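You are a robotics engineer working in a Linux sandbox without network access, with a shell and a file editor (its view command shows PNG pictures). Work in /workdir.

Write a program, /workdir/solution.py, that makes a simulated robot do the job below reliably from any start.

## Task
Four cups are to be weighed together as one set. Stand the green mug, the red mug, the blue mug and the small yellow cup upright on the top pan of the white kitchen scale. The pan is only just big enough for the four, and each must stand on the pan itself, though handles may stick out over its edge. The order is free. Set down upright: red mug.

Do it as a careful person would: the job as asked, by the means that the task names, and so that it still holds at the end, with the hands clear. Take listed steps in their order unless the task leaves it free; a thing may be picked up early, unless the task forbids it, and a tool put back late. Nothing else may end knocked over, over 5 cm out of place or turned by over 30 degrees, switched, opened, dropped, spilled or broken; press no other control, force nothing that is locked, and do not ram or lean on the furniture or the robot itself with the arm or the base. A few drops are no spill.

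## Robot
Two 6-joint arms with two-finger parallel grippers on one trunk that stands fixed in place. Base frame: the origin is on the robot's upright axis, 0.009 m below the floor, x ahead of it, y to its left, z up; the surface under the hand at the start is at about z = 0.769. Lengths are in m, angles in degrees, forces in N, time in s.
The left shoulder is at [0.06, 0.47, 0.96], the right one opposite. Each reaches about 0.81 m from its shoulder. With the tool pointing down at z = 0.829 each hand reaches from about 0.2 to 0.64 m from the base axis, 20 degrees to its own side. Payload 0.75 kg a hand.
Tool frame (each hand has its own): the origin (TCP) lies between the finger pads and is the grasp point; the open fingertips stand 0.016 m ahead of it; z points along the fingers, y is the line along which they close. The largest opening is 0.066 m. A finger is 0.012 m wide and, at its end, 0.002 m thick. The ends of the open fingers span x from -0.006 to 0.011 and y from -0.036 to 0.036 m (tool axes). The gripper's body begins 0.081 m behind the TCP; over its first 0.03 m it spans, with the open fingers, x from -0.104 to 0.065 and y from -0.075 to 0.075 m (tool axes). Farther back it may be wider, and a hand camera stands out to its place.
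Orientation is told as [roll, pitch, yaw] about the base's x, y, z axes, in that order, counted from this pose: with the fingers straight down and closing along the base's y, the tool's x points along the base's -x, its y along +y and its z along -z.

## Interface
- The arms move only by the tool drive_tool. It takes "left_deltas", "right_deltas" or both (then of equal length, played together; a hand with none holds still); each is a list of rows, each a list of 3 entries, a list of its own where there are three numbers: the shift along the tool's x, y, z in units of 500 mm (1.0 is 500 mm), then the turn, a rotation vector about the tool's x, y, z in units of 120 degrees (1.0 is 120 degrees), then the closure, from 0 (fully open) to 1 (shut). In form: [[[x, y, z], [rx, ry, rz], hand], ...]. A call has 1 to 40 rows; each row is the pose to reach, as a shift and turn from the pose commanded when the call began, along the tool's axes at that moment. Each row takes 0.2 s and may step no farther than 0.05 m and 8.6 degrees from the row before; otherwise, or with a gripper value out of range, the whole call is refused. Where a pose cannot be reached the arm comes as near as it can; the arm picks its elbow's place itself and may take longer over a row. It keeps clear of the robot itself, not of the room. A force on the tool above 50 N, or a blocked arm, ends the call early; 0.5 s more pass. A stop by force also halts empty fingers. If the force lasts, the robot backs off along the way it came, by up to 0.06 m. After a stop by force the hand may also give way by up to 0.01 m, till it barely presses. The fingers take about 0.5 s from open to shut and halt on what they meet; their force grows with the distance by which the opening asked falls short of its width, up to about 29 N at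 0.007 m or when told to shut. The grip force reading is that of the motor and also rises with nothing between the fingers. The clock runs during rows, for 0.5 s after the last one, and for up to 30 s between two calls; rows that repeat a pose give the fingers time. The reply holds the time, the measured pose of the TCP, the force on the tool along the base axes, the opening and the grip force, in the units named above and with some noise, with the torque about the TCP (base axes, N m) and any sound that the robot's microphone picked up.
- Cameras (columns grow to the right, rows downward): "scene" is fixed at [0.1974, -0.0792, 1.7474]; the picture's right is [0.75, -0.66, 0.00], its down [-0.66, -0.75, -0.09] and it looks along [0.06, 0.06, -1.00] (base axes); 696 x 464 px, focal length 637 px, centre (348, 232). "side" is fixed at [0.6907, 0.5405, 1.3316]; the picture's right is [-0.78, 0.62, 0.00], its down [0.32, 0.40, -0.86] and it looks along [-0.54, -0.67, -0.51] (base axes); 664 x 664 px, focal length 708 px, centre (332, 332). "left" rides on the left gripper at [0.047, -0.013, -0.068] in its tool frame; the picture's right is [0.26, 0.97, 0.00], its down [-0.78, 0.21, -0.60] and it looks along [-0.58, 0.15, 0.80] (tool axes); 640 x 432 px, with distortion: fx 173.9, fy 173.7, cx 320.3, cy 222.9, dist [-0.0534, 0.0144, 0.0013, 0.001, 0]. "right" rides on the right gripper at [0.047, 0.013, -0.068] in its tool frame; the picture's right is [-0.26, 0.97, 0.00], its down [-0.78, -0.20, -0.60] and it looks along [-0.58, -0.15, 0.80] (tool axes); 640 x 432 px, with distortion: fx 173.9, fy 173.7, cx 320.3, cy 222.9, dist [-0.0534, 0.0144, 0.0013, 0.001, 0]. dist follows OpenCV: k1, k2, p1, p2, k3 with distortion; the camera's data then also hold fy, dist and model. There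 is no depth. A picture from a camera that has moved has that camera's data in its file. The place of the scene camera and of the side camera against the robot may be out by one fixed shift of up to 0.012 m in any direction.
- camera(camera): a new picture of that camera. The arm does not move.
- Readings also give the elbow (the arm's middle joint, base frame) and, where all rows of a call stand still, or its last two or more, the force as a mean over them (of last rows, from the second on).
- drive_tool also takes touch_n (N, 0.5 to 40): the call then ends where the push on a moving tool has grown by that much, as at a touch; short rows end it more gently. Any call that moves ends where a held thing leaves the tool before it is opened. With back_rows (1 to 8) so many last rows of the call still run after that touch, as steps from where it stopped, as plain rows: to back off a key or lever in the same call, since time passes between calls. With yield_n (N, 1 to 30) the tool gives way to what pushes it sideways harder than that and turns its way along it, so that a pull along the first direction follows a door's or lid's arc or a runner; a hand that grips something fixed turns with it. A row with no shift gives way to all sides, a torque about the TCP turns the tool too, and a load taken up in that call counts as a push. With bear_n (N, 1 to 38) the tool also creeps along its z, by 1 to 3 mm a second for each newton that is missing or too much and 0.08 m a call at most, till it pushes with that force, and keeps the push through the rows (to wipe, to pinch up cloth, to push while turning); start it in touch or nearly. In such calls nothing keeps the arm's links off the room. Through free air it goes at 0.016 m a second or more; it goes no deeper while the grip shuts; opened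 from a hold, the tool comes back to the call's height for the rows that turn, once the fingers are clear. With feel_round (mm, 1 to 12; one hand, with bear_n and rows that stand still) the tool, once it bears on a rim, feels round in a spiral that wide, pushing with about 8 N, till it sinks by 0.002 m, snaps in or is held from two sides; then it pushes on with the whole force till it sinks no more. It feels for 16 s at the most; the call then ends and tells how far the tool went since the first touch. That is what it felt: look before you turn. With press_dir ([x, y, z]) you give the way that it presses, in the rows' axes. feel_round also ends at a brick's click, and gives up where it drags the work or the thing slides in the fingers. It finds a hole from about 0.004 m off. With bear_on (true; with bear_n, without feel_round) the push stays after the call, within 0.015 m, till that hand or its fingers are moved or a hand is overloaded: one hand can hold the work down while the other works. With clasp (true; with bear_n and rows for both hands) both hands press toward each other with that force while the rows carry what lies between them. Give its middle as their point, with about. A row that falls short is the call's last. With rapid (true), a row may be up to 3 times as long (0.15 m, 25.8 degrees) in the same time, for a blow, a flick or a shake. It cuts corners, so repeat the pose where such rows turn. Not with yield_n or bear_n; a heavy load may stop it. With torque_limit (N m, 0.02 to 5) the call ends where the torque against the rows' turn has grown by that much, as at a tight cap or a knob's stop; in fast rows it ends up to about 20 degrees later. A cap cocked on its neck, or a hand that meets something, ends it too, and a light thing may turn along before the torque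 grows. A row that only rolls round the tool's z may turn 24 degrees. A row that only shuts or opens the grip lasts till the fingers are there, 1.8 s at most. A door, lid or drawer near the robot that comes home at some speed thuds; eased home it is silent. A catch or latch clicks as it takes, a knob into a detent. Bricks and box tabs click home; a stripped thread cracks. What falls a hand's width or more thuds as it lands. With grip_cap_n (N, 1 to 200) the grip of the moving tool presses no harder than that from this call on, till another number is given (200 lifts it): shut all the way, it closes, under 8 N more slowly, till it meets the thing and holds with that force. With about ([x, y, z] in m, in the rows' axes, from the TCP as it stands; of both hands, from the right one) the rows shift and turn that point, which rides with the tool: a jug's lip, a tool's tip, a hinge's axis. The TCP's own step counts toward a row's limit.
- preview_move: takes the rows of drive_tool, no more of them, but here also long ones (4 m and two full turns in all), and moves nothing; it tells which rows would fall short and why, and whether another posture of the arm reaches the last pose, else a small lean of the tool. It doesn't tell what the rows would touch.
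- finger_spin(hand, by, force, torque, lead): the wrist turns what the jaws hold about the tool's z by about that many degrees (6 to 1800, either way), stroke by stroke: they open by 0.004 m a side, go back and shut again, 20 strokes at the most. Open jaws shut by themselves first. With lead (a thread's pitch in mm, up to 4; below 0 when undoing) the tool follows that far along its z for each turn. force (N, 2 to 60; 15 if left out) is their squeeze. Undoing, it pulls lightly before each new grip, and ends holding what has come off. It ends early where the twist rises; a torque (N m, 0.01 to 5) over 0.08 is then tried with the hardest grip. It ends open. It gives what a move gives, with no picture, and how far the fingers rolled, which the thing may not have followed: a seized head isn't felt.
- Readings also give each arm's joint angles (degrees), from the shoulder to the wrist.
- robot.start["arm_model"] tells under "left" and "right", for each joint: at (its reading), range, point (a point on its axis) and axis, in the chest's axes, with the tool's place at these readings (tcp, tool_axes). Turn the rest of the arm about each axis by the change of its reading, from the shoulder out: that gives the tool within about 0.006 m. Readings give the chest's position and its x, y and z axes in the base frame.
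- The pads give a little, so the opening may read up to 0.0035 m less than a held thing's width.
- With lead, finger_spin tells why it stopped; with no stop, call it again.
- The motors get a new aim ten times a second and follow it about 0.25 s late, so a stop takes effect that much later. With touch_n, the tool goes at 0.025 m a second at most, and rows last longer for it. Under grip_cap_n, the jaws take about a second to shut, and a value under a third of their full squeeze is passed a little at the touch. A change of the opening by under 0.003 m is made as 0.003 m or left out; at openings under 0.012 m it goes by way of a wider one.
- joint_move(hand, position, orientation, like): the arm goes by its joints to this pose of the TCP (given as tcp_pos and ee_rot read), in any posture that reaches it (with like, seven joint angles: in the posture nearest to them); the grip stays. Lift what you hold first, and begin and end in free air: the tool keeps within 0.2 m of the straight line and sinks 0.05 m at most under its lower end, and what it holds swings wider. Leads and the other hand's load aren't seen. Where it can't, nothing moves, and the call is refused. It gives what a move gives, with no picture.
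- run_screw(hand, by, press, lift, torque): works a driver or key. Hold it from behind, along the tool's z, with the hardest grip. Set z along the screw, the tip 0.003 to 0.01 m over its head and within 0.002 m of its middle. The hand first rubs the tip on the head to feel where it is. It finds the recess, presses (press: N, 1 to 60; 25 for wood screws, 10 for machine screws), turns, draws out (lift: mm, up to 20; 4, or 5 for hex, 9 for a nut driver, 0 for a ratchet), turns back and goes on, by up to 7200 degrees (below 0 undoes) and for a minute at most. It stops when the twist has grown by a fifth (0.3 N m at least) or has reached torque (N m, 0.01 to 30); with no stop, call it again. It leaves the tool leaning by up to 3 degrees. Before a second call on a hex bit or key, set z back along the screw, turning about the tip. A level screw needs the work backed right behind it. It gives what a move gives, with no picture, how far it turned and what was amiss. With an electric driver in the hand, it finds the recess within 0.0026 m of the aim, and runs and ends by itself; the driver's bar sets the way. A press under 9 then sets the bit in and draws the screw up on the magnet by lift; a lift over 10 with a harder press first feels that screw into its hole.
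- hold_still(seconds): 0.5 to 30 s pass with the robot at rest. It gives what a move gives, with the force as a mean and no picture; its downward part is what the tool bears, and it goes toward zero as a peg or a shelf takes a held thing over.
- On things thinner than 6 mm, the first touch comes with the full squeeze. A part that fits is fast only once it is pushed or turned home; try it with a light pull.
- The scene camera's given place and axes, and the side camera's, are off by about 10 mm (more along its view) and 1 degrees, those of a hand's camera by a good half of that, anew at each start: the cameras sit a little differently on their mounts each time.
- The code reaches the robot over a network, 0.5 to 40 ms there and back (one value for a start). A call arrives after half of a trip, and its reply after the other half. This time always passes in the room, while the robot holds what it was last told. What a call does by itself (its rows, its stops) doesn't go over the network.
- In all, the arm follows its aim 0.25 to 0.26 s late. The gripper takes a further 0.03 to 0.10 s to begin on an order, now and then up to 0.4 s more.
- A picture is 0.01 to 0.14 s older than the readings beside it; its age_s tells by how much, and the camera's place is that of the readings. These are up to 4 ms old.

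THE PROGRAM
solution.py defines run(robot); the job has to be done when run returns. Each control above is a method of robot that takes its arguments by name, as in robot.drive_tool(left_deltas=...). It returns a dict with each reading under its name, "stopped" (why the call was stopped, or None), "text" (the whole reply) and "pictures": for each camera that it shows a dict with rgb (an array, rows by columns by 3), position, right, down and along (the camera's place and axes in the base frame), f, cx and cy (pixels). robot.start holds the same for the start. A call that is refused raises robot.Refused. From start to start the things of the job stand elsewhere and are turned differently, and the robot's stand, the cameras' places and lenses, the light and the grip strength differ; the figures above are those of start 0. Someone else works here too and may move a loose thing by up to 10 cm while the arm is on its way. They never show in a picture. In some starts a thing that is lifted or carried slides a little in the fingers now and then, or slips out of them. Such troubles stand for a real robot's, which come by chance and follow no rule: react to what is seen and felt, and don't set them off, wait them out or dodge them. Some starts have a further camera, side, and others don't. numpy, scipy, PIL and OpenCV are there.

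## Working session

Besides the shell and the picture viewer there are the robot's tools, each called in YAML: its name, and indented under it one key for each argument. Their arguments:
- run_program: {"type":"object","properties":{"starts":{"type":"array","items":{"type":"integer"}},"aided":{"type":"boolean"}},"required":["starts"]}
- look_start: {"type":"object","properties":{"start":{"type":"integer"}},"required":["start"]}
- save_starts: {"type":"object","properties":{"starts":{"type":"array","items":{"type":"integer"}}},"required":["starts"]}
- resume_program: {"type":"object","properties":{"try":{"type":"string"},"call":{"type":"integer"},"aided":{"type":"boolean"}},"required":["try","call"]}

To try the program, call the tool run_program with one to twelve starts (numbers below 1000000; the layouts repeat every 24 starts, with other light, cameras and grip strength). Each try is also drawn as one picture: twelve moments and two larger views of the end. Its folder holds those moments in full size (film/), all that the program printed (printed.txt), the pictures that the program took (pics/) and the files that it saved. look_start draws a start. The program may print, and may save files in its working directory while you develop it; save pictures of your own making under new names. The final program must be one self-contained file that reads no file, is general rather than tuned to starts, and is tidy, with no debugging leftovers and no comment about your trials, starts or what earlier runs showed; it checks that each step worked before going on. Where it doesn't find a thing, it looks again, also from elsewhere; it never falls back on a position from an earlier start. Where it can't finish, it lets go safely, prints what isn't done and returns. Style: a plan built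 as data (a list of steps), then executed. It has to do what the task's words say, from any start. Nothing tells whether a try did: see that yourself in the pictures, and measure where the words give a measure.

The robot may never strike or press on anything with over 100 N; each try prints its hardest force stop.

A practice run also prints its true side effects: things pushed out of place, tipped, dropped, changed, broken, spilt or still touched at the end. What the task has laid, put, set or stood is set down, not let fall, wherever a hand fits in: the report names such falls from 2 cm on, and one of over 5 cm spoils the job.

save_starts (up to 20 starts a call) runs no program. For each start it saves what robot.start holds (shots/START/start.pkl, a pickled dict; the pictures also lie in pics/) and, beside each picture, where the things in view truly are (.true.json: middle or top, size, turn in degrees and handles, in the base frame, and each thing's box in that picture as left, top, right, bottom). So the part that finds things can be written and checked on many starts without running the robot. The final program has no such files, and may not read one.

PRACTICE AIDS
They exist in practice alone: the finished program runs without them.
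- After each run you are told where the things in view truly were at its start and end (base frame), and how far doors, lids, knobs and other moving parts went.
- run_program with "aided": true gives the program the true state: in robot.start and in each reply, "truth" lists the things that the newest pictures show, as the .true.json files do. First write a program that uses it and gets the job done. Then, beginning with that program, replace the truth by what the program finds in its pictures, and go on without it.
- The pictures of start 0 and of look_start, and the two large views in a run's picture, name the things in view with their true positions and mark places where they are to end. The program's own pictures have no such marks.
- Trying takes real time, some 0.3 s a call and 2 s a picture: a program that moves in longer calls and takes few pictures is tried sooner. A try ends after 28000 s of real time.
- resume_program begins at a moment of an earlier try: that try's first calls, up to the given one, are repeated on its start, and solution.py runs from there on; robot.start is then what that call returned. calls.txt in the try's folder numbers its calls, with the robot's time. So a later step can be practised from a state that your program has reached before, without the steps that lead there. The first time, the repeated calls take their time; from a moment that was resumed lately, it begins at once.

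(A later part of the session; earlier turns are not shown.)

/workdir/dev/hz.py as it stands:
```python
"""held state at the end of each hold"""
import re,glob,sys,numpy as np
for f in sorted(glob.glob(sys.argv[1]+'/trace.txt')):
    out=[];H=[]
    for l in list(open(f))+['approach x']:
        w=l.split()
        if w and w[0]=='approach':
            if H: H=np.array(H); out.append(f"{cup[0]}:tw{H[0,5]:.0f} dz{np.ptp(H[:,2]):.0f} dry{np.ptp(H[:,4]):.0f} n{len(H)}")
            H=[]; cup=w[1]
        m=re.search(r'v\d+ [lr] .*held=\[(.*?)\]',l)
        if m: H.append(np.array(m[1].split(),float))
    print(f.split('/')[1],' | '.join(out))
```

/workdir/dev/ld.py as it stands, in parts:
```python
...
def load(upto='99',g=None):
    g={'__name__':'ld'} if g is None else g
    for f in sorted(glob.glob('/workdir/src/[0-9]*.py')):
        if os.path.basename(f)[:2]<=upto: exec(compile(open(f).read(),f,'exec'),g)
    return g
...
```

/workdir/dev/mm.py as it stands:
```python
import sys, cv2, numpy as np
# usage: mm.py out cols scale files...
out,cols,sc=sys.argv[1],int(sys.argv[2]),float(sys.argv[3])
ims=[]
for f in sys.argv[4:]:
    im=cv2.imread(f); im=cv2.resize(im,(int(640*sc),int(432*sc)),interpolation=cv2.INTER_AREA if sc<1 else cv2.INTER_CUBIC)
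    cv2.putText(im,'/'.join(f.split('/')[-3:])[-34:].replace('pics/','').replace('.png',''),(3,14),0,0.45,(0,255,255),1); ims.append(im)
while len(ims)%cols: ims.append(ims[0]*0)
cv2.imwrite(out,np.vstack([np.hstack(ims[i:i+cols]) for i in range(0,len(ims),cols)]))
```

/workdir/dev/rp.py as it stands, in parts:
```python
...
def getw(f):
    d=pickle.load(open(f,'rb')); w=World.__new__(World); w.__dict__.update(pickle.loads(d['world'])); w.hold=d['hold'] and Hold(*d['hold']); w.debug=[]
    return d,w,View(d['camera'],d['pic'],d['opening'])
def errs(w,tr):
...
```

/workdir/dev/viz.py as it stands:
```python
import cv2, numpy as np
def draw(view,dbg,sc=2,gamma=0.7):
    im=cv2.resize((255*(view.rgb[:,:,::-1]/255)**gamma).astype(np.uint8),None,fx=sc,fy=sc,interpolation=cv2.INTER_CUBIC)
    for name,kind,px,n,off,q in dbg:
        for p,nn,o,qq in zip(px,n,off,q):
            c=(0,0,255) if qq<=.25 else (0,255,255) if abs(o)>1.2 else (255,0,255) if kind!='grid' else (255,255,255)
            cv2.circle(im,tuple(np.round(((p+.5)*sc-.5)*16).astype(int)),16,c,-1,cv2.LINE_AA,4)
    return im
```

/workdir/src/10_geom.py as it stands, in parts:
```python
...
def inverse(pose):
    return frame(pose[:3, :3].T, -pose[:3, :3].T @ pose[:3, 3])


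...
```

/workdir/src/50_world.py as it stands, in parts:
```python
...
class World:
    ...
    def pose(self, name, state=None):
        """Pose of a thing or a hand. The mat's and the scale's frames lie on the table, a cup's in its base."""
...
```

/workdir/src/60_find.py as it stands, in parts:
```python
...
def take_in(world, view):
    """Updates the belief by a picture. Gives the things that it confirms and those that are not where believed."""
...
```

View /workdir/runs/009_start8/film.png

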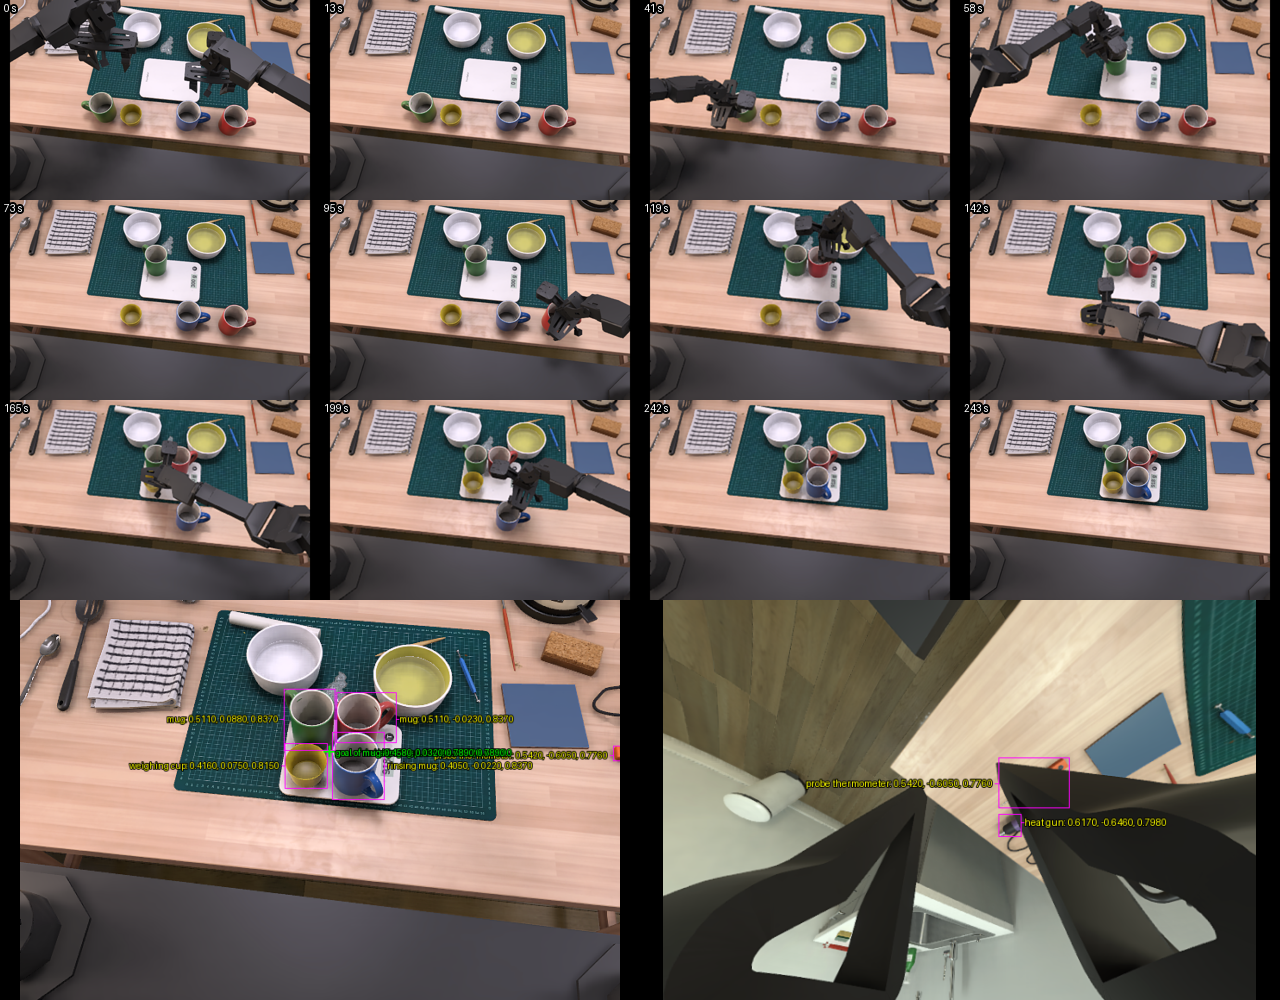

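```bash
cd /workdir; python3 - <<'EOF'
import json,glob
for f in glob.glob('shots/8/pics/*scene*.true.json'):
    d=json.load(open(f)); print([k for k in d]); 
    for t in d['things']:
        if 'scale' in t['name'] or 'mug' in t['name'] or 'cup' in t['name']: print(t)
EOF
```

```text
['time_s', 'things']
{'name': 'weighing cup', 'centre': [0.29, 0.135, 0.794], 'size': [0.074, 0.072, 0.05], 'yaw': 1.0, 'tilt': 0, 'foot_top_z': [0.768, 0.819], 'box': [255, 241, 306, 293]}
{'name': 'kitchen scale pan', 'top': [0.458, 0.032, 0.789], 'size': [0.146, 0.14], 'yaw': 1.0}
{'name': 'rinsing mug', 'centre': [0.304, -0.076, 0.816], 'size': [0.116, 0.078, 0.095], 'yaw': -89.0, 'tilt': 0, 'foot_top_z': [0.768, 0.863], 'handles': [[0.305, -0.13, 0.824]], 'box': [385, 233, 465, 305]}
{'name': 'mug', 'centre': [0.306, -0.226, 0.816], 'size': [0.116, 0.078, 0.095], 'yaw': -89.0, 'tilt': 0, 'foot_top_z': [0.768, 0.863], 'handles': [[0.307, -0.28, 0.824]], 'box': [483, 243, 572, 315]}
{'name': 'mug', 'centre': [0.3, 0.25, 0.816], 'size': [0.116, 0.078, 0.095], 'yaw': 91.0, 'tilt': 0, 'foot_top_z': [0.768, 0.863], 'handles': [[0.299, 0.303, 0.824]], 'box': [165, 213, 248, 285]}
{'name': 'kitchen scale', 'centre': [0.458, 0.014, 0.78], 'size': [0.17, 0.22, 0.018], 'yaw': 1.0, 'tilt': 0, 'foot_top_z': [0.771, 0.789], 'box': [301, 135, 443, 237]}
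{'name': 'kitchen scale tare button', 'centre': [0.514, -0.071, 0.791], 'handles': [[0.514, -0.071, 0.792]], 'moves': 'slides', 'axis': [0.0, 0.0, -1.0], 'now': -0.0, 'shut_open': [0.0, 0.002]}
```

run_program:
  starts: [9,10,11,12,13,14,15,16,17,18,19,20]
  aided: true

```text
start 9: the program ran to its end; ended at 267 s after 140 calls; force stops 0; side effects: none; picture: runs/010_start9/film.png
truly, at the start (base frame, m): weighing cup middle [0.334, -0.113, 0.785], turned -85.0 degrees; kitchen scale pan top [0.493, -0.151, 0.781], turned 5.0 degrees; rinsing mug middle [0.347, -0.289, 0.807], turned -83.0 degrees; mug middle [0.362, -0.42, 0.807], turned -85.0 degrees; mug middle [0.319, 0.054, 0.807], turned 95.0 degrees; kitchen scale middle [0.495, -0.169, 0.772], turned 5.0 degrees; kitchen scale tare button middle [0.557, -0.249, 0.782], slid to -0.0 (shut 0.0, open 0.002); cutting mat middle [0.628, -0.146, 0.761], turned -85.0 degrees; plastic lump middle [0.652, -0.125, 0.768]; white bowl middle [0.686, -0.015, 0.793], turned -85.0 degrees; green bowl middle [0.68, -0.272, 0.793], turned -85.0 degrees; ceramic tile middle [0.68, -0.543, 0.763], turned -80.0 degrees; ball-ended modelling tool middle [0.745, -0.387, 0.767], turned 23.0 degrees; checked tea towel middle [0.642, 0.28, 0.771], its own corners [[0.521, 0.353, 0.763], [0.519, 0.343, 0.769], [0.514, 0.336, 0.775], [0.531, 0.357, 0.778]], 26% lying open
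truly, at the end (base frame, m): weighing cup middle [0.448, -0.114, 0.806], turned -110.0 degrees; kitchen scale pan top [0.493, -0.151, 0.781], turned 5.0 degrees; rinsing mug middle [0.445, -0.208, 0.828], turned -130.0 degrees; mug middle [0.551, -0.199, 0.828], turned -42.0 degrees; mug middle [0.542, -0.089, 0.828], turned 50.0 degrees
truly, parts that move: kitchen scale tare button slides from 0 (shut) to 2 (open) mm: -0 at the start, -0 to -0 on the way, -0 at the end; thermometer button slides from 0 (shut) to 2 (open) mm: -0 at the start, -0 to -0 on the way, -0 at the end
Planning anew: the blue cup has been moved
All four cups stand on the pan.

start 10: the program ran to its end; ended at 264 s after 148 calls; force stops 0; side effects: none; picture: runs/010_start10/film.png
truly, at the start (base frame, m): weighing cup middle [0.33, 0.081, 0.794], turned 5.0 degrees; kitchen scale pan top [0.517, 0.031, 0.79], turned 5.0 degrees; rinsing mug middle [0.372, -0.088, 0.816], turned -85.0 degrees; mug middle [0.379, -0.213, 0.816], turned -174.0 degrees; mug middle [0.343, 0.236, 0.816], turned 95.0 degrees; kitchen scale middle [0.519, 0.013, 0.781], turned 5.0 degrees; kitchen scale tare button middle [0.581, -0.068, 0.791], slid to -0.0 (shut 0.0, open 0.002)
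truly, at the end (base frame, m): weighing cup middle [0.555, 0.075, 0.815], turned 37.0 degrees; kitchen scale pan top [0.517, 0.031, 0.79], turned 5.0 degrees; rinsing mug middle [0.577, -0.018, 0.837], turned -41.0 degrees; mug middle [0.471, -0.026, 0.837], turned -129.0 degrees; mug middle [0.462, 0.084, 0.837], turned 124.0 degrees
truly, parts that move: kitchen scale tare button slides from 0 (shut) to 2 (open) mm: -0 at the start, -0 to -0 on the way, -0 at the end
Planning anew: the yellow cup has been moved
All four cups stand on the pan.

start 11: the program ran to its end; ended at 253 s after 138 calls; force stops 0; side effects: none; picture: runs/010_start11/film.png
truly, at the start (base frame, m): weighing cup middle [0.348, 0.09, 0.792], turned -172.0 degrees; kitchen scale pan top [0.511, 0.037, 0.788], turned 7.0 degrees; rinsing mug middle [0.358, -0.056, 0.815], turned 97.0 degrees; mug middle [0.388, -0.235, 0.815], turned -83.0 degrees; mug middle [0.331, 0.237, 0.815], turned 97.0 degrees; kitchen scale middle [0.513, 0.02, 0.779], turned 7.0 degrees; kitchen scale tare button middle [0.578, -0.059, 0.789], slid to -0.0 (shut 0.0, open 0.002); cutting mat middle [0.646, 0.046, 0.769], turned -83.0 degrees; plastic lump middle [0.669, 0.067, 0.775]; white bowl middle [0.7, 0.178, 0.8], turned -83.0 degrees; green bowl middle [0.701, -0.079, 0.8], turned -83.0 degrees
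truly, at the end (base frame, m): weighing cup middle [0.558, 0.002, 0.813], turned 166.0 degrees; kitchen scale pan top [0.511, 0.037, 0.788], turned 7.0 degrees; rinsing mug middle [0.555, 0.099, 0.836], turned 68.0 degrees; mug middle [0.466, -0.023, 0.836], turned -115.0 degrees; mug middle [0.454, 0.087, 0.836], turned 129.0 degrees
truly, parts that move: kitchen scale tare button slides from 0 (shut) to 2 (open) mm: -0 at the start, -0 to -0 on the way, -0 at the end; thermometer button slides from 0 (shut) to 2 (open) mm: -0 at the start, -0 to -0 on the way, -0 at the end
Planning anew: the red cup has been moved
All four cups stand on the pan.

start 12: the program ran to its end; ended at 247 s after 136 calls; force stops 0; side effects: none; picture: runs/010_start12/film.png
truly, at the start (base frame, m): weighing cup middle [0.297, 0.11, 0.791], turned 176.0 degrees; kitchen scale pan top [0.451, 0.017, 0.787], turned -3.0 degrees; rinsing mug middle [0.29, -0.08, 0.813], turned -93.0 degrees; mug middle [0.282, -0.23, 0.813], turned -93.0 degrees; mug middle [0.303, 0.246, 0.813], turned -3.0 degrees; kitchen scale middle [0.45, -0.001, 0.778], turned -3.0 degrees; white bowl middle [0.661, 0.123, 0.799], turned -93.0 degrees; cutting mat middle [0.585, 0.002, 0.767], turned -93.0 degrees; plastic lump middle [0.612, 0.02, 0.774]; kitchen scale tare button middle [0.5, -0.09, 0.788], slid to -0.0 (shut 0.0, open 0.002); checked tea towel middle [0.66, 0.422, 0.777], its own corners [[0.551, 0.512, 0.769], [0.548, 0.502, 0.775], [0.542, 0.496, 0.78], [0.562, 0.514, 0.784]], 26% lying open; green bowl middle [0.618, -0.13, 0.799], turned -93.0 degrees; plastic roller middle [0.771, 0.157, 0.782], turned -102.0 degrees
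truly, at the end (base frame, m): weighing cup middle [0.411, 0.061, 0.812], turned -171.0 degrees; kitchen scale pan top [0.451, 0.017, 0.787], turned -3.0 degrees; rinsing mug middle [0.394, -0.034, 0.834], turned -140.0 degrees; mug middle [0.497, -0.043, 0.834], turned -67.0 degrees; mug middle [0.509, 0.069, 0.834], turned 39.0 degrees; thermometer button middle [0.496, -0.538, 0.782], slid to -0.0 (shut 0.0, open 0.002); probe thermometer middle [0.491, -0.624, 0.774], turned -93.0 degrees; heat gun switch middle [0.565, -0.658, 0.828], slid to 0.0 (shut 0.0, open 0.01); heat gun middle [0.564, -0.67, 0.795], turned 87.0 degrees
truly, parts that move: kitchen scale tare button slides from 0 (shut) to 2 (open) mm: -0 at the start, -0 to -0 on the way, -0 at the end; thermometer button slides from 0 (shut) to 2 (open) mm: -0 at the start, -0 to -0 on the way, -0 at the end; heat gun switch slides from 0 (shut) to 10 (open) mm: 0 at the start, 0 to 0 on the way, 0 at the end
All four cups stand on the pan.

start 13: the program ran to its end; ended at 230 s after 134 calls; force stops 0; side effects: none; picture: runs/010_start13/film.png
truly, at the start (base frame, m): weighing cup middle [0.365, 0.069, 0.792], turned 173.0 degrees; kitchen scale pan top [0.5, 0.012, 0.788], turned -5.0 degrees; rinsing mug middle [0.336, -0.079, 0.814], turned -95.0 degrees; mug middle [0.322, -0.229, 0.814], turned -95.0 degrees; mug middle [0.367, 0.245, 0.814], turned 85.0 degrees; kitchen scale middle [0.499, -0.006, 0.779], turned -5.0 degrees; kitchen scale tare button middle [0.545, -0.097, 0.789], slid to -0.0 (shut 0.0, open 0.002); green bowl middle [0.662, -0.142, 0.8], turned -95.0 degrees; cutting mat middle [0.634, -0.009, 0.768], turned -95.0 degrees; plastic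 lump middle [0.661, 0.008, 0.775]
truly, at the end (base frame, m): weighing cup middle [0.546, 0.05, 0.813], turned 168.0 degrees; kitchen scale pan top [0.5, 0.012, 0.788], turned -5.0 degrees; rinsing mug middle [0.443, -0.036, 0.835], turned -142.0 degrees; mug middle [0.553, -0.044, 0.835], turned -35.0 degrees; mug middle [0.457, 0.073, 0.835], turned 111.0 degrees; thermometer button middle [0.524, -0.545, 0.783], slid to -0.0 (shut 0.0, open 0.002); probe thermometer middle [0.516, -0.63, 0.775], turned -95.0 degrees; heat gun switch middle [0.588, -0.667, 0.829], slid to 0.0 (shut 0.0, open 0.01); heat gun middle [0.586, -0.679, 0.796], turned 85.0 degrees
truly, parts that move: kitchen scale tare button slides from 0 (shut) to 2 (open) mm: -0 at the start, -0 to -0 on the way, -0 at the end; thermometer button slides from 0 (shut) to 2 (open) mm: -0 at the start, -0 to -0 on the way, -0 at the end; heat gun switch slides from 0 (shut) to 10 (open) mm: 0 at the start, 0 to 0 on the way, 0 at the end
All four cups stand on the pan.

start 14: the program ran to its end; ended at 351 s after 185 calls; force stops 0; side effects: none; picture: runs/010_start14/film.png
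truly, at the start (base frame, m): weighing cup middle [0.289, 0.02, 0.786], turned -179.0 degrees; kitchen scale pan top [0.433, -0.049, 0.782], turned 0.0 degrees; rinsing mug middle [0.278, -0.156, 0.808], turned -90.0 degrees; mug middle [0.279, -0.306, 0.808], turned -90.0 degrees; mug middle [0.278, 0.17, 0.808], turned 90.0 degrees; kitchen scale tare button middle [0.488, -0.153, 0.783], slid to -0.0 (shut 0.0, open 0.002); green bowl middle [0.609, -0.187, 0.794], turned -90.0 degrees; kitchen scale middle [0.433, -0.067, 0.773], turned 0.0 degrees; ceramic tile middle [0.584, -0.457, 0.764], turned -85.0 degrees; ball-ended modelling tool middle [0.663, -0.307, 0.768], turned 18.0 degrees; cutting mat middle [0.568, -0.057, 0.762], turned -90.0 degrees; plastic lump middle [0.594, -0.038, 0.769]; wooden modelling stick middle [0.728, -0.187, 0.767], turned -66.0 degrees; white bowl middle [0.637, 0.068, 0.794], turned -90.0 degrees; probe thermometer middle [0.51, -0.687, 0.769], turned -90.0 degrees; sanding block middle [0.739, -0.522, 0.776], turned -108.0 degrees
truly, at the end (base frame, m): weighing cup middle [0.392, -0.009, 0.807], turned -155.0 degrees; kitchen scale pan top [0.433, -0.049, 0.782], turned 0.0 degrees; rinsing mug middle [0.38, -0.102, 0.829], turned -135.0 degrees; mug middle [0.488, -0.103, 0.829], turned -45.0 degrees; mug middle [0.484, 0.009, 0.829], turned 60.0 degrees; probe thermometer middle [0.51, -0.687, 0.769], turned -90.0 degrees; heat gun middle [0.585, -0.729, 0.79], turned 90.0 degrees
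truly, parts that move: kitchen scale tare button slides from 0 (shut) to 2 (open) mm: -0 at the start, -0 to -0 on the way, -0 at the end; thermometer button slides from 0 (shut) to 2 (open) mm: -0 at the start, -0 to -0 on the way, -0 at the end; heat gun switch slides from 0 (shut) to 10 (open) mm: 0 at the start, 0 to 0 on the way, 0 at the end
Planning anew: the yellow cup has been moved
Planning anew: the blue cup has slid in the fingers
Planning anew: the yellow cup does not stand in its corner
All four cups stand on the pan.

start 15: the program ran to its end; ended at 265 s after 143 calls; force stops 0; side effects: none; picture: runs/010_start15/film.png
truly, at the start (base frame, m): weighing cup middle [0.355, 0.105, 0.792], turned -94.0 degrees; kitchen scale pan top [0.507, 0.043, 0.788], turned -4.0 degrees; rinsing mug middle [0.345, -0.052, 0.814], turned -94.0 degrees; mug middle [0.334, -0.202, 0.814], turned -94.0 degrees; mug middle [0.361, 0.239, 0.814], turned -3.0 degrees; kitchen scale middle [0.505, 0.025, 0.779], turned -4.0 degrees; kitchen scale tare button middle [0.554, -0.065, 0.789], slid to -0.0 (shut 0.0, open 0.002); green bowl middle [0.672, -0.107, 0.8], turned -94.0 degrees; cutting mat middle [0.641, 0.026, 0.768], turned -94.0 degrees; plastic lump middle [0.668, 0.043, 0.775]
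truly, at the end (base frame, m): weighing cup middle [0.467, 0.087, 0.813], turned -67.0 degrees; kitchen scale pan top [0.507, 0.043, 0.788], turned -4.0 degrees; rinsing mug middle [0.558, -0.015, 0.835], turned -47.0 degrees; mug middle [0.452, -0.008, 0.835], turned -137.0 degrees; mug middle [0.563, 0.093, 0.835], turned 43.0 degrees; probe thermometer middle [0.538, -0.599, 0.775], turned -94.0 degrees; thermometer button middle [0.544, -0.513, 0.783], slid to -0.0 (shut 0.0, open 0.002); heat gun middle [0.61, -0.646, 0.796], turned 86.0 degrees
truly, parts that move: kitchen scale tare button slides from 0 (shut) to 2 (open) mm: -0 at the start, -0 to -0 on the way, -0 at the end; thermometer button slides from 0 (shut) to 2 (open) mm: -0 at the start, -0 to -0 on the way, -0 at the end; heat gun switch slides from 0 (shut) to 10 (open) mm: 0 at the start, 0 to 0 on the way, 0 at the end
All four cups stand on the pan.

start 16: the program ran to its end; ended at 252 s after 132 calls; force stops 0; side effects: none; picture: runs/010_start16/film.png
truly, at the start (base frame, m): weighing cup middle [0.279, 0.05, 0.783], turned -84.0 degrees; kitchen scale pan top [0.439, 0.015, 0.779], turned 6.0 degrees; rinsing mug middle [0.295, -0.107, 0.805], turned -84.0 degrees; mug middle [0.307, -0.316, 0.805], turned 97.0 degrees; mug middle [0.262, 0.217, 0.805], turned 96.0 degrees; kitchen scale middle [0.44, -0.003, 0.77], turned 6.0 degrees; kitchen scale tare button middle [0.504, -0.083, 0.78], slid to -0.0 (shut 0.0, open 0.002); cutting mat middle [0.574, 0.021, 0.759], turned -84.0 degrees; plastic lump middle [0.597, 0.042, 0.766]; white bowl middle [0.63, 0.152, 0.791], turned -84.0 degrees; green bowl middle [0.627, -0.105, 0.791], turned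 -84.0 degrees
truly, at the end (base frame, m): weighing cup middle [0.475, 0.062, 0.804], turned -155.0 degrees; kitchen scale pan top [0.439, 0.015, 0.779], turned 6.0 degrees; rinsing mug middle [0.494, -0.038, 0.826], turned -53.0 degrees; mug middle [0.387, -0.039, 0.826], turned -143.0 degrees; mug middle [0.379, 0.065, 0.826], turned 143.0 degrees; probe thermometer middle [0.579, -0.612, 0.766], turned -84.0 degrees; slotted spoon middle [0.602, 0.602, 0.769], turned 11.0 degrees
truly, parts that move: kitchen scale tare button slides from 0 (shut) to 2 (open) mm: -0 at the start, -0 to -0 on the way, -0 at the end; thermometer button slides from 0 (shut) to 2 (open) mm: -0 at the start, -0 to -0 on the way, -0 at the end
Planning anew: the green cup has been moved
All four cups stand on the pan.

start 17: the program ran to its end; ended at 233 s after 130 calls; force stops 0; side effects: none; picture: runs/010_start17/film.png
truly, at the start (base frame, m): weighing cup middle [0.303, -0.054, 0.785], turned -175.0 degrees; kitchen scale pan top [0.461, -0.07, 0.781], turned 3.0 degrees; rinsing mug middle [0.313, -0.185, 0.807], turned -87.0 degrees; mug middle [0.321, -0.334, 0.807], turned -87.0 degrees; mug middle [0.294, 0.141, 0.807], turned 93.0 degrees; kitchen scale middle [0.462, -0.088, 0.772], turned 3.0 degrees; kitchen scale tare button middle [0.522, -0.171, 0.782], slid to -0.0 (shut 0.0, open 0.002); cutting mat middle [0.596, -0.071, 0.761], turned -87.0 degrees; white bowl middle [0.659, 0.058, 0.793], turned -87.0 degrees; plastic lump middle [0.621, -0.05, 0.768]; green bowl middle [0.644, -0.198, 0.793], turned -87.0 degrees
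truly, at the end (base frame, m): weighing cup middle [0.417, -0.034, 0.806], turned -157.0 degrees; kitchen scale pan top [0.461, -0.07, 0.781], turned 3.0 degrees; rinsing mug middle [0.411, -0.126, 0.828], turned -136.0 degrees; mug middle [0.52, -0.121, 0.828], turned -41.0 degrees; mug middle [0.511, -0.01, 0.828], turned 53.0 degrees; probe thermometer middle [0.572, -0.703, 0.768], turned -87.0 degrees
truly, parts that move: kitchen scale tare button slides from 0 (shut) to 2 (open) mm: -0 at the start, -0 to -0 on the way, -0 at the end; thermometer button slides from 0 (shut) to 2 (open) mm: -0 at the start, -0 to -0 on the way, -0 at the end
All four cups stand on the pan.

start 18: the program ran to its end; ended at 307 s after 161 calls; force stops 0; side effects: none; picture: runs/010_start18/film.png
truly, at the start (base frame, m): weighing cup middle [0.303, 0.055, 0.782], turned -91.0 degrees; kitchen scale pan top [0.457, -0.001, 0.778], turned -1.0 degrees; rinsing mug middle [0.299, -0.103, 0.804], turned -91.0 degrees; mug middle [0.295, -0.253, 0.804], turned -91.0 degrees; mug middle [0.308, 0.167, 0.804], turned -91.0 degrees; kitchen scale tare button middle [0.509, -0.106, 0.779], slid to -0.0 (shut 0.0, open 0.002); kitchen scale middle [0.456, -0.019, 0.769], turned -1.0 degrees; green bowl middle [0.628, -0.143, 0.79], turned -91.0 degrees; cutting mat middle [0.591, -0.012, 0.758], turned -91.0 degrees
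truly, at the end (base frame, m): weighing cup middle [0.415, 0.042, 0.803], turned -108.0 degrees; kitchen scale pan top [0.457, -0.001, 0.778], turned -1.0 degrees; rinsing mug middle [0.401, -0.052, 0.825], turned -137.0 degrees; mug middle [0.509, -0.057, 0.825], turned -47.0 degrees; mug middle [0.513, 0.047, 0.825], turned 26.0 degrees; probe thermometer middle [0.516, -0.64, 0.765], turned -91.0 degrees; heat gun middle [0.589, -0.684, 0.786], turned 89.0 degrees
truly, parts that move: kitchen scale tare button slides from 0 (shut) to 2 (open) mm: -0 at the start, -0 to -0 on the way, -0 at the end; thermometer button slides from 0 (shut) to 2 (open) mm: -0 at the start, -0 to -0 on the way, -0 at the end
Planning anew: the green cup has slid in the fingers
All four cups stand on the pan.

start 19: the program ran to its end; ended at 253 s after 127 calls; force stops 0; side effects: none; picture: runs/010_start19/film.png
truly, at the start (base frame, m): weighing cup middle [0.505, -0.507, 0.787], turned 133.0 degrees; kitchen scale pan top [0.547, -0.692, 0.783], turned -47.0 degrees; rinsing mug middle [0.364, -0.65, 0.809], turned -137.0 degrees; mug middle [0.254, -0.751, 0.809], turned -137.0 degrees; mug middle [0.603, -0.429, 0.809], turned 43.0 degrees
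truly, at the end (base frame, m): weighing cup middle [0.55, -0.633, 0.808], turned 96.0 degrees; kitchen scale pan top [0.547, -0.692, 0.783], turned -47.0 degrees; rinsing mug middle [0.472, -0.688, 0.83], turned 173.0 degrees; mug middle [0.545, -0.771, 0.83], turned -93.0 degrees; mug middle [0.624, -0.696, 0.83], turned -7.0 degrees
truly, parts that move: kitchen scale tare button slides from 0 (shut) to 2 (open) mm: -0 at the start, -0 to -0 on the way, -0 at the end; thermometer button slides from 0 (shut) to 2 (open) mm: -0 at the start, -0 to -0 on the way, -0 at the end
Planning anew: the green cup has been moved
All four cups stand on the pan.

start 20: the program ran to its end; ended at 290 s after 150 calls; force stops 0; side effects: none; picture: runs/010_start20/film.png
truly, at the start (base frame, m): weighing cup middle [0.251, 0.034, 0.778], turned -177.0 degrees; kitchen scale pan top [0.443, 0.039, 0.774], turned 5.0 degrees; rinsing mug middle [0.297, -0.079, 0.8], turned -85.0 degrees; mug middle [0.309, -0.228, 0.8], turned -85.0 degrees; mug middle [0.269, 0.222, 0.8], turned 5.0 degrees; kitchen scale tare button middle [0.506, -0.06, 0.775], slid to -0.0 (shut 0.0, open 0.002); kitchen scale middle [0.444, 0.021, 0.765], turned 5.0 degrees; green bowl middle [0.628, -0.084, 0.786], turned -85.0 degrees; white bowl middle [0.637, 0.172, 0.786], turned -85.0 degrees; plastic lump middle [0.602, 0.063, 0.761]; cutting mat middle [0.578, 0.042, 0.754], turned -85.0 degrees; ceramic tile middle [0.625, -0.355, 0.756], turned -80.0 degrees; ball-ended modelling tool middle [0.692, -0.2, 0.76], turned 23.0 degrees; checked tea towel middle [0.597, 0.468, 0.764], its own corners [[0.476, 0.543, 0.756], [0.475, 0.533, 0.762], [0.47, 0.526,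 0.768], [0.487, 0.547, 0.771]], 26% lying open; plastic roller middle [0.741, 0.22, 0.769], turned -94.0 degrees; wooden modelling stick middle [0.748, -0.075, 0.76], turned -61.0 degrees
truly, at the end (base frame, m): weighing cup middle [0.401, 0.074, 0.799], turned -127.0 degrees; kitchen scale pan top [0.443, 0.039, 0.774], turned 5.0 degrees; rinsing mug middle [0.505, -0.008, 0.821], turned -37.0 degrees; mug middle [0.395, -0.018, 0.821], turned -121.0 degrees; mug middle [0.494, 0.099, 0.821], turned 47.0 degrees; probe thermometer middle [0.568, -0.59, 0.761], turned -85.0 degrees
truly, parts that move: kitchen scale tare button slides from 0 (shut) to 2 (open) mm: -0 at the start, -0 to -0 on the way, -0 at the end; heat gun switch slides from 0 (shut) to 10 (open) mm: 0 at the start, 0 to 0 on the way, 0 at the end; thermometer button slides from 0 (shut) to 2 (open) mm: -0 at the start, -0 to -0 on the way, -0 at the end
Planning anew: the green cup has slid in the fingers
All four cups stand on the pan.
```

```bash
cd /workdir; python3 dev/sm.py 'runs/010*' | cut -c1-210; python3 dev/hz.py 'runs/010*'; grep -v '^  mv' runs/010_start14/trace.txt | grep -B16 -A3 'TROUBLE the yellow cup does not stand' | cut -c1-200
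```

```text
010_start9 67 looks (-42,41,0|0)w (-40,-40,0|0)r (41,-40,0|0)m (41,45,0|0)m op [4.8, 4.6, 4.6, 2.9] cost ['0.0', '0.0', '0.0', '0.1', '0.0']
010_start10 71 looks (42,41,0|0)w (43,-41,0|0)r (-38,-40,0|0)m (-41,42,0|0)m op [7.6, 2.6, 3.8, 3.7] cost ['1.3', '0.0', '0.0', '0.1', '0.2']
010_start11 66 looks (42,-40,0|0)w (43,40,0|0)r (-42,-39,0|0)m (-41,41,0|0)m op [3.5, 3.8, 4.8, 3.8] cost ['0.7', '0.2', '0.2', '0.3', '0.2']
010_start12 66 looks (-42,42,0|0)w (-41,-42,0|0)r (41,-41,0|0)m (42,43,0|0)m op [5.1, 3.8, 3.2, 4.9] cost ['0.0', '0.2', '0.0', '0.1']
010_start13 65 looks (43,42,0|0)w (-39,-41,0|0)r (42,-42,0|0)m (-40,41,0|0)m op [3.4, 5.3, 4.2, 5.3] cost ['0.0', '0.6', '0.2', '0.1']
010_start14 89 looks (-41,40,0|0)w (-40,-40,0|0)r (42,-41,0|0)m (42,42,0|0)m op [5.2, 5.2, 4.1, 4.9, 3.5, 2.9] cost ['0.0', '0.2', '0.2', '0.0', '0.0', '0.0', '0.0']
010_start15 69 looks (-43,41,0|0)w (42,-42,0|0)r (-39,-42,0|0)m (40,41,0|0)m op [5.1, 7.0, 3.7, 5.0] cost ['0.1', '1.3', '0.0', '0.2']
010_start16 63 looks (41,43,0|0)w (40,-43,0|0)r (-42,-39,0|0)m (-41,44,0|0)m op [3.9, 2.7, 4.8, 5.4] cost ['0.2', '0.2', '0.5', '0.5', '0.1']
010_start17 63 looks (-42,38,0|0)w (-39,-41,0|0)r (43,-42,0|0)m (42,44,0|0)m op [4.3, 5.4, 5.0, 3.4] cost ['0.0', '0.3', '0.0', '0.0']
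010_start18 77 looks (-43,42,0|0)w (-42,-39,0|0)r (40,-42,0|0)m (39,41,0|0)m op [5.2, 5.2, 5.2, 3.3, 5.2] cost ['0.9', '0.9', '0.1', '0.4', '0.1']
010_start19 61 looks (-41,42,0|0)w (-40,-41,0|0)r (44,-42,0|0)m (42,42,0|0)m op [5.6, 4.3, 4.0, 4.0] cost ['0.0', '0.0', '0.0', '0.0', '0.0']
010_start20 72 looks (-39,39,0|0)w (44,-40,0|0)r (-42,-38,0|0)m (43,43,0|0)m op [4.9, 4.9, 4.9, 4.1, 4.6] cost ['0.0', '0.0', '0.0', '0.1', '0.3']
010_start10 b:tw5 dz1 dry2 n8 | y:tw1 dz0 dry1 n8 | r:tw1 dz0 dry0 n11 | g:tw-2 dz0 dry0 n9
010_start11 y:tw1 dz0 dry1 n9 | b:tw-0 dz1 dry0 n6 | r:tw4 dz0 dry1 n7 | g:tw-0 dz0 dry0 n7
010_start12 g:tw-5 dz3 dry5 n10 | r:tw0 dz1 dry0 n7 | y:tw0 dz1 dry1 n8 | b:tw-3 dz0 dry1 n9
010_start13 y:tw-1 dz0 dry1 n7 | r:tw-2 dz1 dry0 n11 | g:tw1 dz0 dry0 n9 | b:tw-1 dz0 dry1 n6
010_start14 r:tw2 dz1 dry1 n10 | g:tw-0 dz1 dry0 n7 | b:tw3 dz14 dry0 n6 | b:tw1 dz1 dry0 n6 | y:tw-0 dz0 dry1 n6 | y:tw-1 dz0 dry1 n6
010_start15 g:tw-1 dz1 dry0 n10 | b:tw-6 dz1 dry0 n7 | y:tw1 dz1 dry0 n7 | r:tw-0 dz1 dry1 n8
010_start16 b:tw1 dz0 dry2 n6 | y:tw1 dz1 dry4 n7 | r:tw1 dz0 dry0 n8 | g:tw0 dz0 dry0 n7
010_start17 r:tw2 dz1 dry6 n9 | g:tw2 dz1 dry4 n7 | b:tw-1 dz0 dry2 n7 | y:tw0 dz0 dry1 n6
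010_start18 g:tw-2 dz17 dry0 n6 | g:tw1 dz1 dry0 n10 | r:tw1 dz1 dry4 n10 | y:tw-1 dz1 dry1 n6 | b:tw-1 dz0 dry0 n7
010_start19 r:tw-6 dz3 dry2 n7 | g:tw14 dz1 dry1 n8 | b:tw9 dz1 dry0 n6 | y:tw-5 dz0 dry2 n6
010_start20 g:tw-4 dz17 dry4 n7 | g:tw2 dz1 dry3 n7 | b:tw-5 dz6 dry5 n6 | y:tw-0 dz1 dry2 n7 | r:tw2 dz1 dry2 n7
010_start9 r:tw4 dz0 dry0 n7 | g:tw-2 dz1 dry0 n8 | b:tw-1 dz0 dry1 n7 | y:tw1 dz0 dry1 n9
  v65 l [m75:1.0 s14:1.0 y69:0.9] miss= dT=[-0.6  0.2  0.3] held=[-0.3  0.6 -0.8  2.5  0.8 -0.5] tilt=2.5 sc=[-147.5    6.   -18.3] true=[-146.    6.  -22.] 3
lift yellow 2 left 0.0
  v66 l [m104:1.0 s21:1.0 y69:1.0] miss= dT=[1.2 0.2 0.4] held=[-0.2  0.8 -0.7  3.3  0.2 -0.4] tilt=0.8 sc=[-146.     6.9   14.8] true=[-145.    6.   12.] 1
carry yellow 2 left 0.0
  v67 s [b157:0.9 g145:0.8 m481:0.9 r130:0.9 s171:0.9 y90:0.7] miss= held=[-0.2  0.8 -0.7  3.3  0.2 -0.4] tilt=0.8 sc=[-146.2    6.8   14.8] true=[-145.    6.   12.] 1
  v68 l [b85:0.8 m126:0.9 r7:1.0 s47:1.0 y70:1.0] miss= dT=[ 1.2  0.3 -1.3] held=[-0.2  0.7 -0.7  3.7 -0.1 -0.1] tilt=0.6 sc=[-69.4  54.2  13.7] true=[-70.  54.  12.] 1
  v69 l [b64:0.9 m123:1.0 r22:1.0 s53:1.0 y70:1.0] miss= dT=[0.  0.  0.1] held=[-0.2  0.6 -0.6  3.8 -0.2 -0.2] tilt=0.4 sc=[-41.   42.   14.8] true=[-41.  42.  14.] 0
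set_down yellow 2 left 0.0
  v70 l [b63:0.7 m135:1.0 r10:1.0 s53:1.0 y70:1.0] miss= dT=[-0.3 -0.3 -0.1] held=[-0.2  0.6 -0.6  3.9 -0.3 -0.2] tilt=0.3 sc=[-41.7  40.3  10.1] true=[-42.  40.   9.] 0
  v71 l [b80:0.4 m139:1.0 r16:0.0 s51:1.0 y70:1.0] miss=rb dT=[0.3 0.  0.1] held=[-0.3  0.6 -0.6  4.  -0.4 -0.3] tilt=0.8 sc=[-39.9  38.7   0.8] true=[-40.  39.  -1.] 1
release yellow 2 left 0.0
  v72 l [b15:1.0 g52:0.4 m120:0.9 s70:1.0 y74:0.9] miss=g dT=[-0.3  0.6 -0.1]
  v73 l [b83:1.0 g95:0.7 m240:0.8 r56:1.0 s66:1.0 y81:0.9] miss= dT=[0.7 1.1 0.8]
check yellow 2 left 0.0
survey
  v74 s [b157:1.0 g127:0.8 m475:0.9 r130:1.0 s172:1.0 y89:0.9] miss=
TROUBLE the yellow cup does not stand in its corner
stand_down
survey
  v75 s [b157:1.0 g127:0.8 m486:1.0 r129:1.0 s172:1.0 y89:0.9] miss=
```

```bash
cd /workdir; for s in 14 18 20; do grep -v '^  mv' runs/010_start$s/trace.txt | grep -B3 -A6 'slid in' | cut -c1-200; echo; done
```

```text
  v41 r [b84:1.0 m116:1.0 y69:0.9] miss= dT=[-0.3  0.2  0.3] held=[ 0.2  0.2 -0.1  1.4 -0.   2.6] tilt=0.8 sc=[-157.3  -89.8  -20.3] true=[-156.1  -90.   -22. ] 1
lift blue 3 right 0.0
  v42 r [b100:0.9 m122:1.0 s16:1.0 y90:0.9] miss= dT=[-0.7  0.7  0.4] held=[ 2.5  0.3 13.7 -0.7 -0.4  4.8] tilt=2.8 sc=[-159.   -86.6   -0.4] true=[-156.5  -89.2   -5. ] 3
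TROUBLE the blue cup has slid in the fingers
stand_down
  v43 r [b100:0.9 m122:1.0 s16:1.0 y90:0.9] miss= dT=[0.1 0.  0. ] held=[ 2.5  0.3 13.7 -0.7 -0.4  4.8] tilt=2.8 sc=[-158.9  -86.6   -0.4] true=[-156.5  -89.2   -5. ] 3
  v44 r [b101:1.0 m117:1.0 s20:1.0 y98:0.9] miss= dT=[ 0.5 -0.7 -0.4] held=[ 2.5  0.4 13.7 -0.5 -0.3  4.8] tilt=0.3 sc=[-160.8  -86.9   13.5] true=[-159.5  -87.2   12. ] 0
  v45 r [b101:1.0 m129:1.0 s1:1.0 y77:0.9] miss= dT=[-0.1  0.2 -0.1] held=[ 2.6  0.4 13.6 -0.5 -0.2  4.8] tilt=0.2 sc=[-156.8  -86.6  -13.6] true=[-155.1  -87.   -15. ] 0
  v46 r [b101:1.0 m134:1.0 y74:0.9] miss= dT=[ 0.1 -0.  -0.1] held=[ 2.6  0.4 13.5 -0.3 -0.2  4.8] tilt=0.1 sc=[-156.6  -86.   -20.3] true=[-155.1  -87.   -22. ] 0
  v47 r [b126:0.9 g150:0.8 m85:1.0 r37:0.9 s13:1.0 y80:0.9] miss= dT=[0.1 0.3 0.3]

  v6 l [b55:1.0 g91:0.9 m41:1.0 s24:1.0 y66:1.0] miss= dT=[ 0.1 -0.3 -0.1] held=[ 0.3 -0.3  0.6 -1.8  0.4 -1.9] tilt=1.3 sc=[-151.1  180.1  -20.5] true=[-150.5  183.4  -21. ] 1
lift green 0 left 0.9
  v7 l [b86:1.0 g102:1.0 m49:1.0 s48:1.0 y69:1.0] miss= dT=[-0.3 -0.1  0.4] held=[ 2.7 -0.3 17.1 -1.1  0.4 -3.4] tilt=1.1 sc=[-152.1  182.7   -1.2] true=[-150.6  184.4   -4. ] 2
TROUBLE the green cup has slid in the fingers
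stand_down
  v8 l [b86:1.0 g102:1.0 m50:1.0 s48:1.0 y69:1.0] miss= dT=[-0. -0.  0.] held=[ 2.7 -0.3 17.1 -1.1  0.4 -3.4] tilt=1.2 sc=[-152.1  182.8   -1.2] true=[-150.6  184.4   -4. ] 2
  v9 l [b101:1.0 g102:1.0 m54:1.0 r2:1.0 s58:1.0 y64:1.0] miss= dT=[0.2 0.2 0.1] held=[ 2.7 -0.5 16.9 -1.   0.4 -3.6] tilt=0.5 sc=[-151.7  184.2   16.5] true=[-150.6  186.4   15. ] 1
  v10 l [b59:1.0 g102:0.9 m43:1.0 s31:1.0 y79:1.0] miss= dT=[-0.  -0.3 -0.1] held=[ 2.8 -0.2 17.1 -1.   0.5 -3.6] tilt=0.2 sc=[-153.6  184.   -13.4] true=[-152.6  186.4  -14. ] 1
  v11 l [b49:1.0 g102:0.9 m39:1.0 s27:1.0 y82:1.0] miss= dT=[-0.2 -0.  -0.2] held=[ 2.9 -0.2 17.2 -1.   0.6 -3.6] tilt=0.8 sc=[-153.9  181.4  -20.8] true=[-152.3  185.3  -21. ] 1
  v12 l [b53:1.0 g131:1.0 m42:1.0 s28:1.0 y84:1.0] miss= dT=[ 1.2 -0.8 -1.1]

  v6 l [g114:0.4 m46:0.5 s94:1.0] miss= dT=[ 1.2 -0.1  0.4] held=[-0.5 -0.5 -0.5 -2.9 -6.5 -4.3] tilt=6.3 sc=[-166.8  201.1  -20.7] true=[-176.4  198.2  -21. ] 1
lift green 0 left 0.0
  v7 l [g127:0.6 m65:0.7 s148:1.0] miss= dT=[-2.  -1.7  1.2] held=[ 6.1  2.  16.3 -4.2 -5.4 -2.8] tilt=1.9 sc=[-176.5  201.5   -2.2] true=[-174.1  200.9  -11. ] 6
TROUBLE the green cup has slid in the fingers
stand_down
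  v8 l [g129:0.7 m61:0.7 s143:1.0] miss= dT=[-0.4  0.   0.3] held=[ 6.8  1.7 15.2 -3.7 -4.5 -4.2] tilt=2.4 sc=[-177.8  200.4   -0.2] true=[-174.2  200.6  -11. ] 6
  v9 l [g129:0.7 m58:0.6 s137:1.0] miss= dT=[ 0.1  0.2 -0.1] held=[ 6.8  1.6 15.8 -3.8 -4.  -4.1] tilt=0.9 sc=[-178.   201.7   14.9] true=[-175.1  201.7    7. ] 4
  v10 l [g127:0.7 m65:0.5 s167:1.0 y24:0.4] miss= dT=[0.4 0.1 1.9] held=[ 6.7  1.6 16.  -4.2 -3.5 -4.1] tilt=1.1 sc=[-181.5  197.    -9. ] true=[-179.4  198.   -17. ] 4
  v11 l [g128:0.7 m65:0.5 s171:1.0 y23:0.3] miss=y dT=[0.2 0.5 0.2] held=[ 6.6  1.6 15.9 -3.9 -3.4 -4.1] tilt=0.9 sc=[-180.9  196.2  -15.9] true=[-179.4  197.   -24. ] 4
  v12 l [g128:0.8 m64:0.5 s170:1.0 y23:0.3] miss= dT=[0.2 0.2 0.1] held=[ 6.9  1.5 16.1 -3.9 -2.7 -4.1] tilt=1.6 sc=[-181.1  194.9  -16.3] true=[-178.5  195.9  -24. ] 4
```

```bash
cd /workdir; export OMP_NUM_THREADS=1; grep -v '^  mv' runs/010_start20/trace.txt | head -11 | cut -c1-200; python3 - <<'EOF'
import sys; sys.path.insert(0,'dev'); sys.argv=['x']
exec(open('dev/rp.py').read().split("if __name__")[0])
for f in [f'runs/010_start14/v{n:03d}.pkl' for n in (72,73,74,75)]+[f'runs/010_start20/v{n:03d}.pkl' for n in range(1,7)]:
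    d,w,v=getw(f); take_in(w,v); print(f[5:],{k[0]:e[0].round(1).tolist() for k,e in errs(w,d['truth']).items()},w.ground['yellow'],1e3*(inverse(w.pose('scale'))@w.pose('mat'))[:2,3],1e3*w['table'])
EOF
python3 dev/mm.py /tmp/m.png 3 0.85 runs/010_start20/v00{1,3,4,5,6}.jpg runs/010_start14/v074.jpg
```

```text
stand_down
survey
  v1 s [b161:0.6 g164:0.8 m201:0.9 r163:1.0 s246:1.0 y110:0.9] miss=
approach green 0 left 0.0
  v2 l [b74:0.7 g92:0.9 L80:0.9 m193:1.0 s168:1.0 y110:0.8] miss= dT=[ 7.5 13.5  2.6]
  v3 l [g109:0.9 L80:1.0 m112:1.0 s150:1.0] miss= dT=[ 0.2 -0.8  0.3]
  v4 l [g109:0.9 m72:0.8 s110:1.0] miss= dT=[ 0.4  0.9 -0.5]
grip green 0 left 0.0
  v5 l [g139:0.6 m27:0.6 s49:1.0] miss= dT=[ 0.4  1.2 -0.8]
  v6 l [g114:0.4 m46:0.5 s94:1.0] miss= dT=[ 1.2 -0.1  0.4] held=[-0.5 -0.5 -0.5 -2.9 -6.5 -4.3] tilt=6.3 sc=[-166.8  201.1  -20.7] true=[-176.4  198.2  -21. ] 1
lift green 0 left 0.0
010_start14/v072.pkl {'g': [0.6, 0.1, 0.0], 'r': [0.3, -0.4, 0.0], 'b': [-0.1, 0.0, 0.0], 'y': [0.2, 0.2, 0.0]} 0.021 [135.6  10. ] [765.1]
010_start14/v073.pkl {'g': [0.3, -0.1, 0.0], 'r': [0.1, -0.5, 0.0], 'b': [0.0, -0.1, 0.0], 'y': [0.3, -0.1, 0.0]} 0.021 [135.5  10.1] [765.3]
010_start14/v074.pkl {'g': [0.3, -0.0, 0.0], 'r': [0.1, -0.4, 0.0], 'b': [-0.4, 0.1, 0.0], 'y': [0.5, -0.3, 0.0]} 0.021 [135.4   9.9] [765.3]
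010_start14/v075.pkl {'g': [0.3, 0.0, 0.0], 'r': [0.0, -0.3, 0.0], 'b': [-0.5, 0.2, 0.0], 'y': [0.6, -0.5, 0.0]} 0.021 [135.3   9.9] [765.4]
010_start20/v001.pkl {'g': [-2.8, -1.5, 0.0], 'r': [1.1, -2.1, 0.0], 'b': [0.0, -1.7, 0.0], 'y': [-2.2, -2.3, 0.0]} 0.0 [135.1  10.4] [760.]
010_start20/v002.pkl {'g': [-2.3, -1.4, 0.0], 'r': [1.1, -2.0, 0.0], 'b': [0.2, -1.5, 0.0], 'y': [-1.4, -2.1, 0.0]} 0.0 [135.1  10.3] [758.9]
010_start20/v003.pkl {'g': [-2.9, -1.3, 0.0], 'r': [1.0, -2.1, 0.0], 'b': [0.0, -1.6, 0.0], 'y': [-1.6, -2.1, 0.0]} 0.0 [134.8  10.1] [757.9]
010_start20/v004.pkl {'g': [-3.6, -1.6, 0.0], 'r': [1.2, -2.3, 0.0], 'b': [0.0, -1.8, 0.0], 'y': [-1.7, -2.5, 0.0]} 0.0 [134.6  10.1] [757.3]
010_start20/v005.pkl {'g': [-4.1, -1.5, 0.0], 'r': [1.3, -2.4, 0.0], 'b': [0.0, -1.9, 0.0], 'y': [-1.8, -2.6, 0.0]} 0.0 [134.6  10.2] [756.4]
010_start20/v006.pkl {'g': [5.2, 0.2, -3.4], 'r': [1.3, -2.3, 0.0], 'b': [0.1, -1.8, 0.0], 'y': [-1.7, -2.5, 0.0]} 0.0 [134.7  10.1] [756.7]
```

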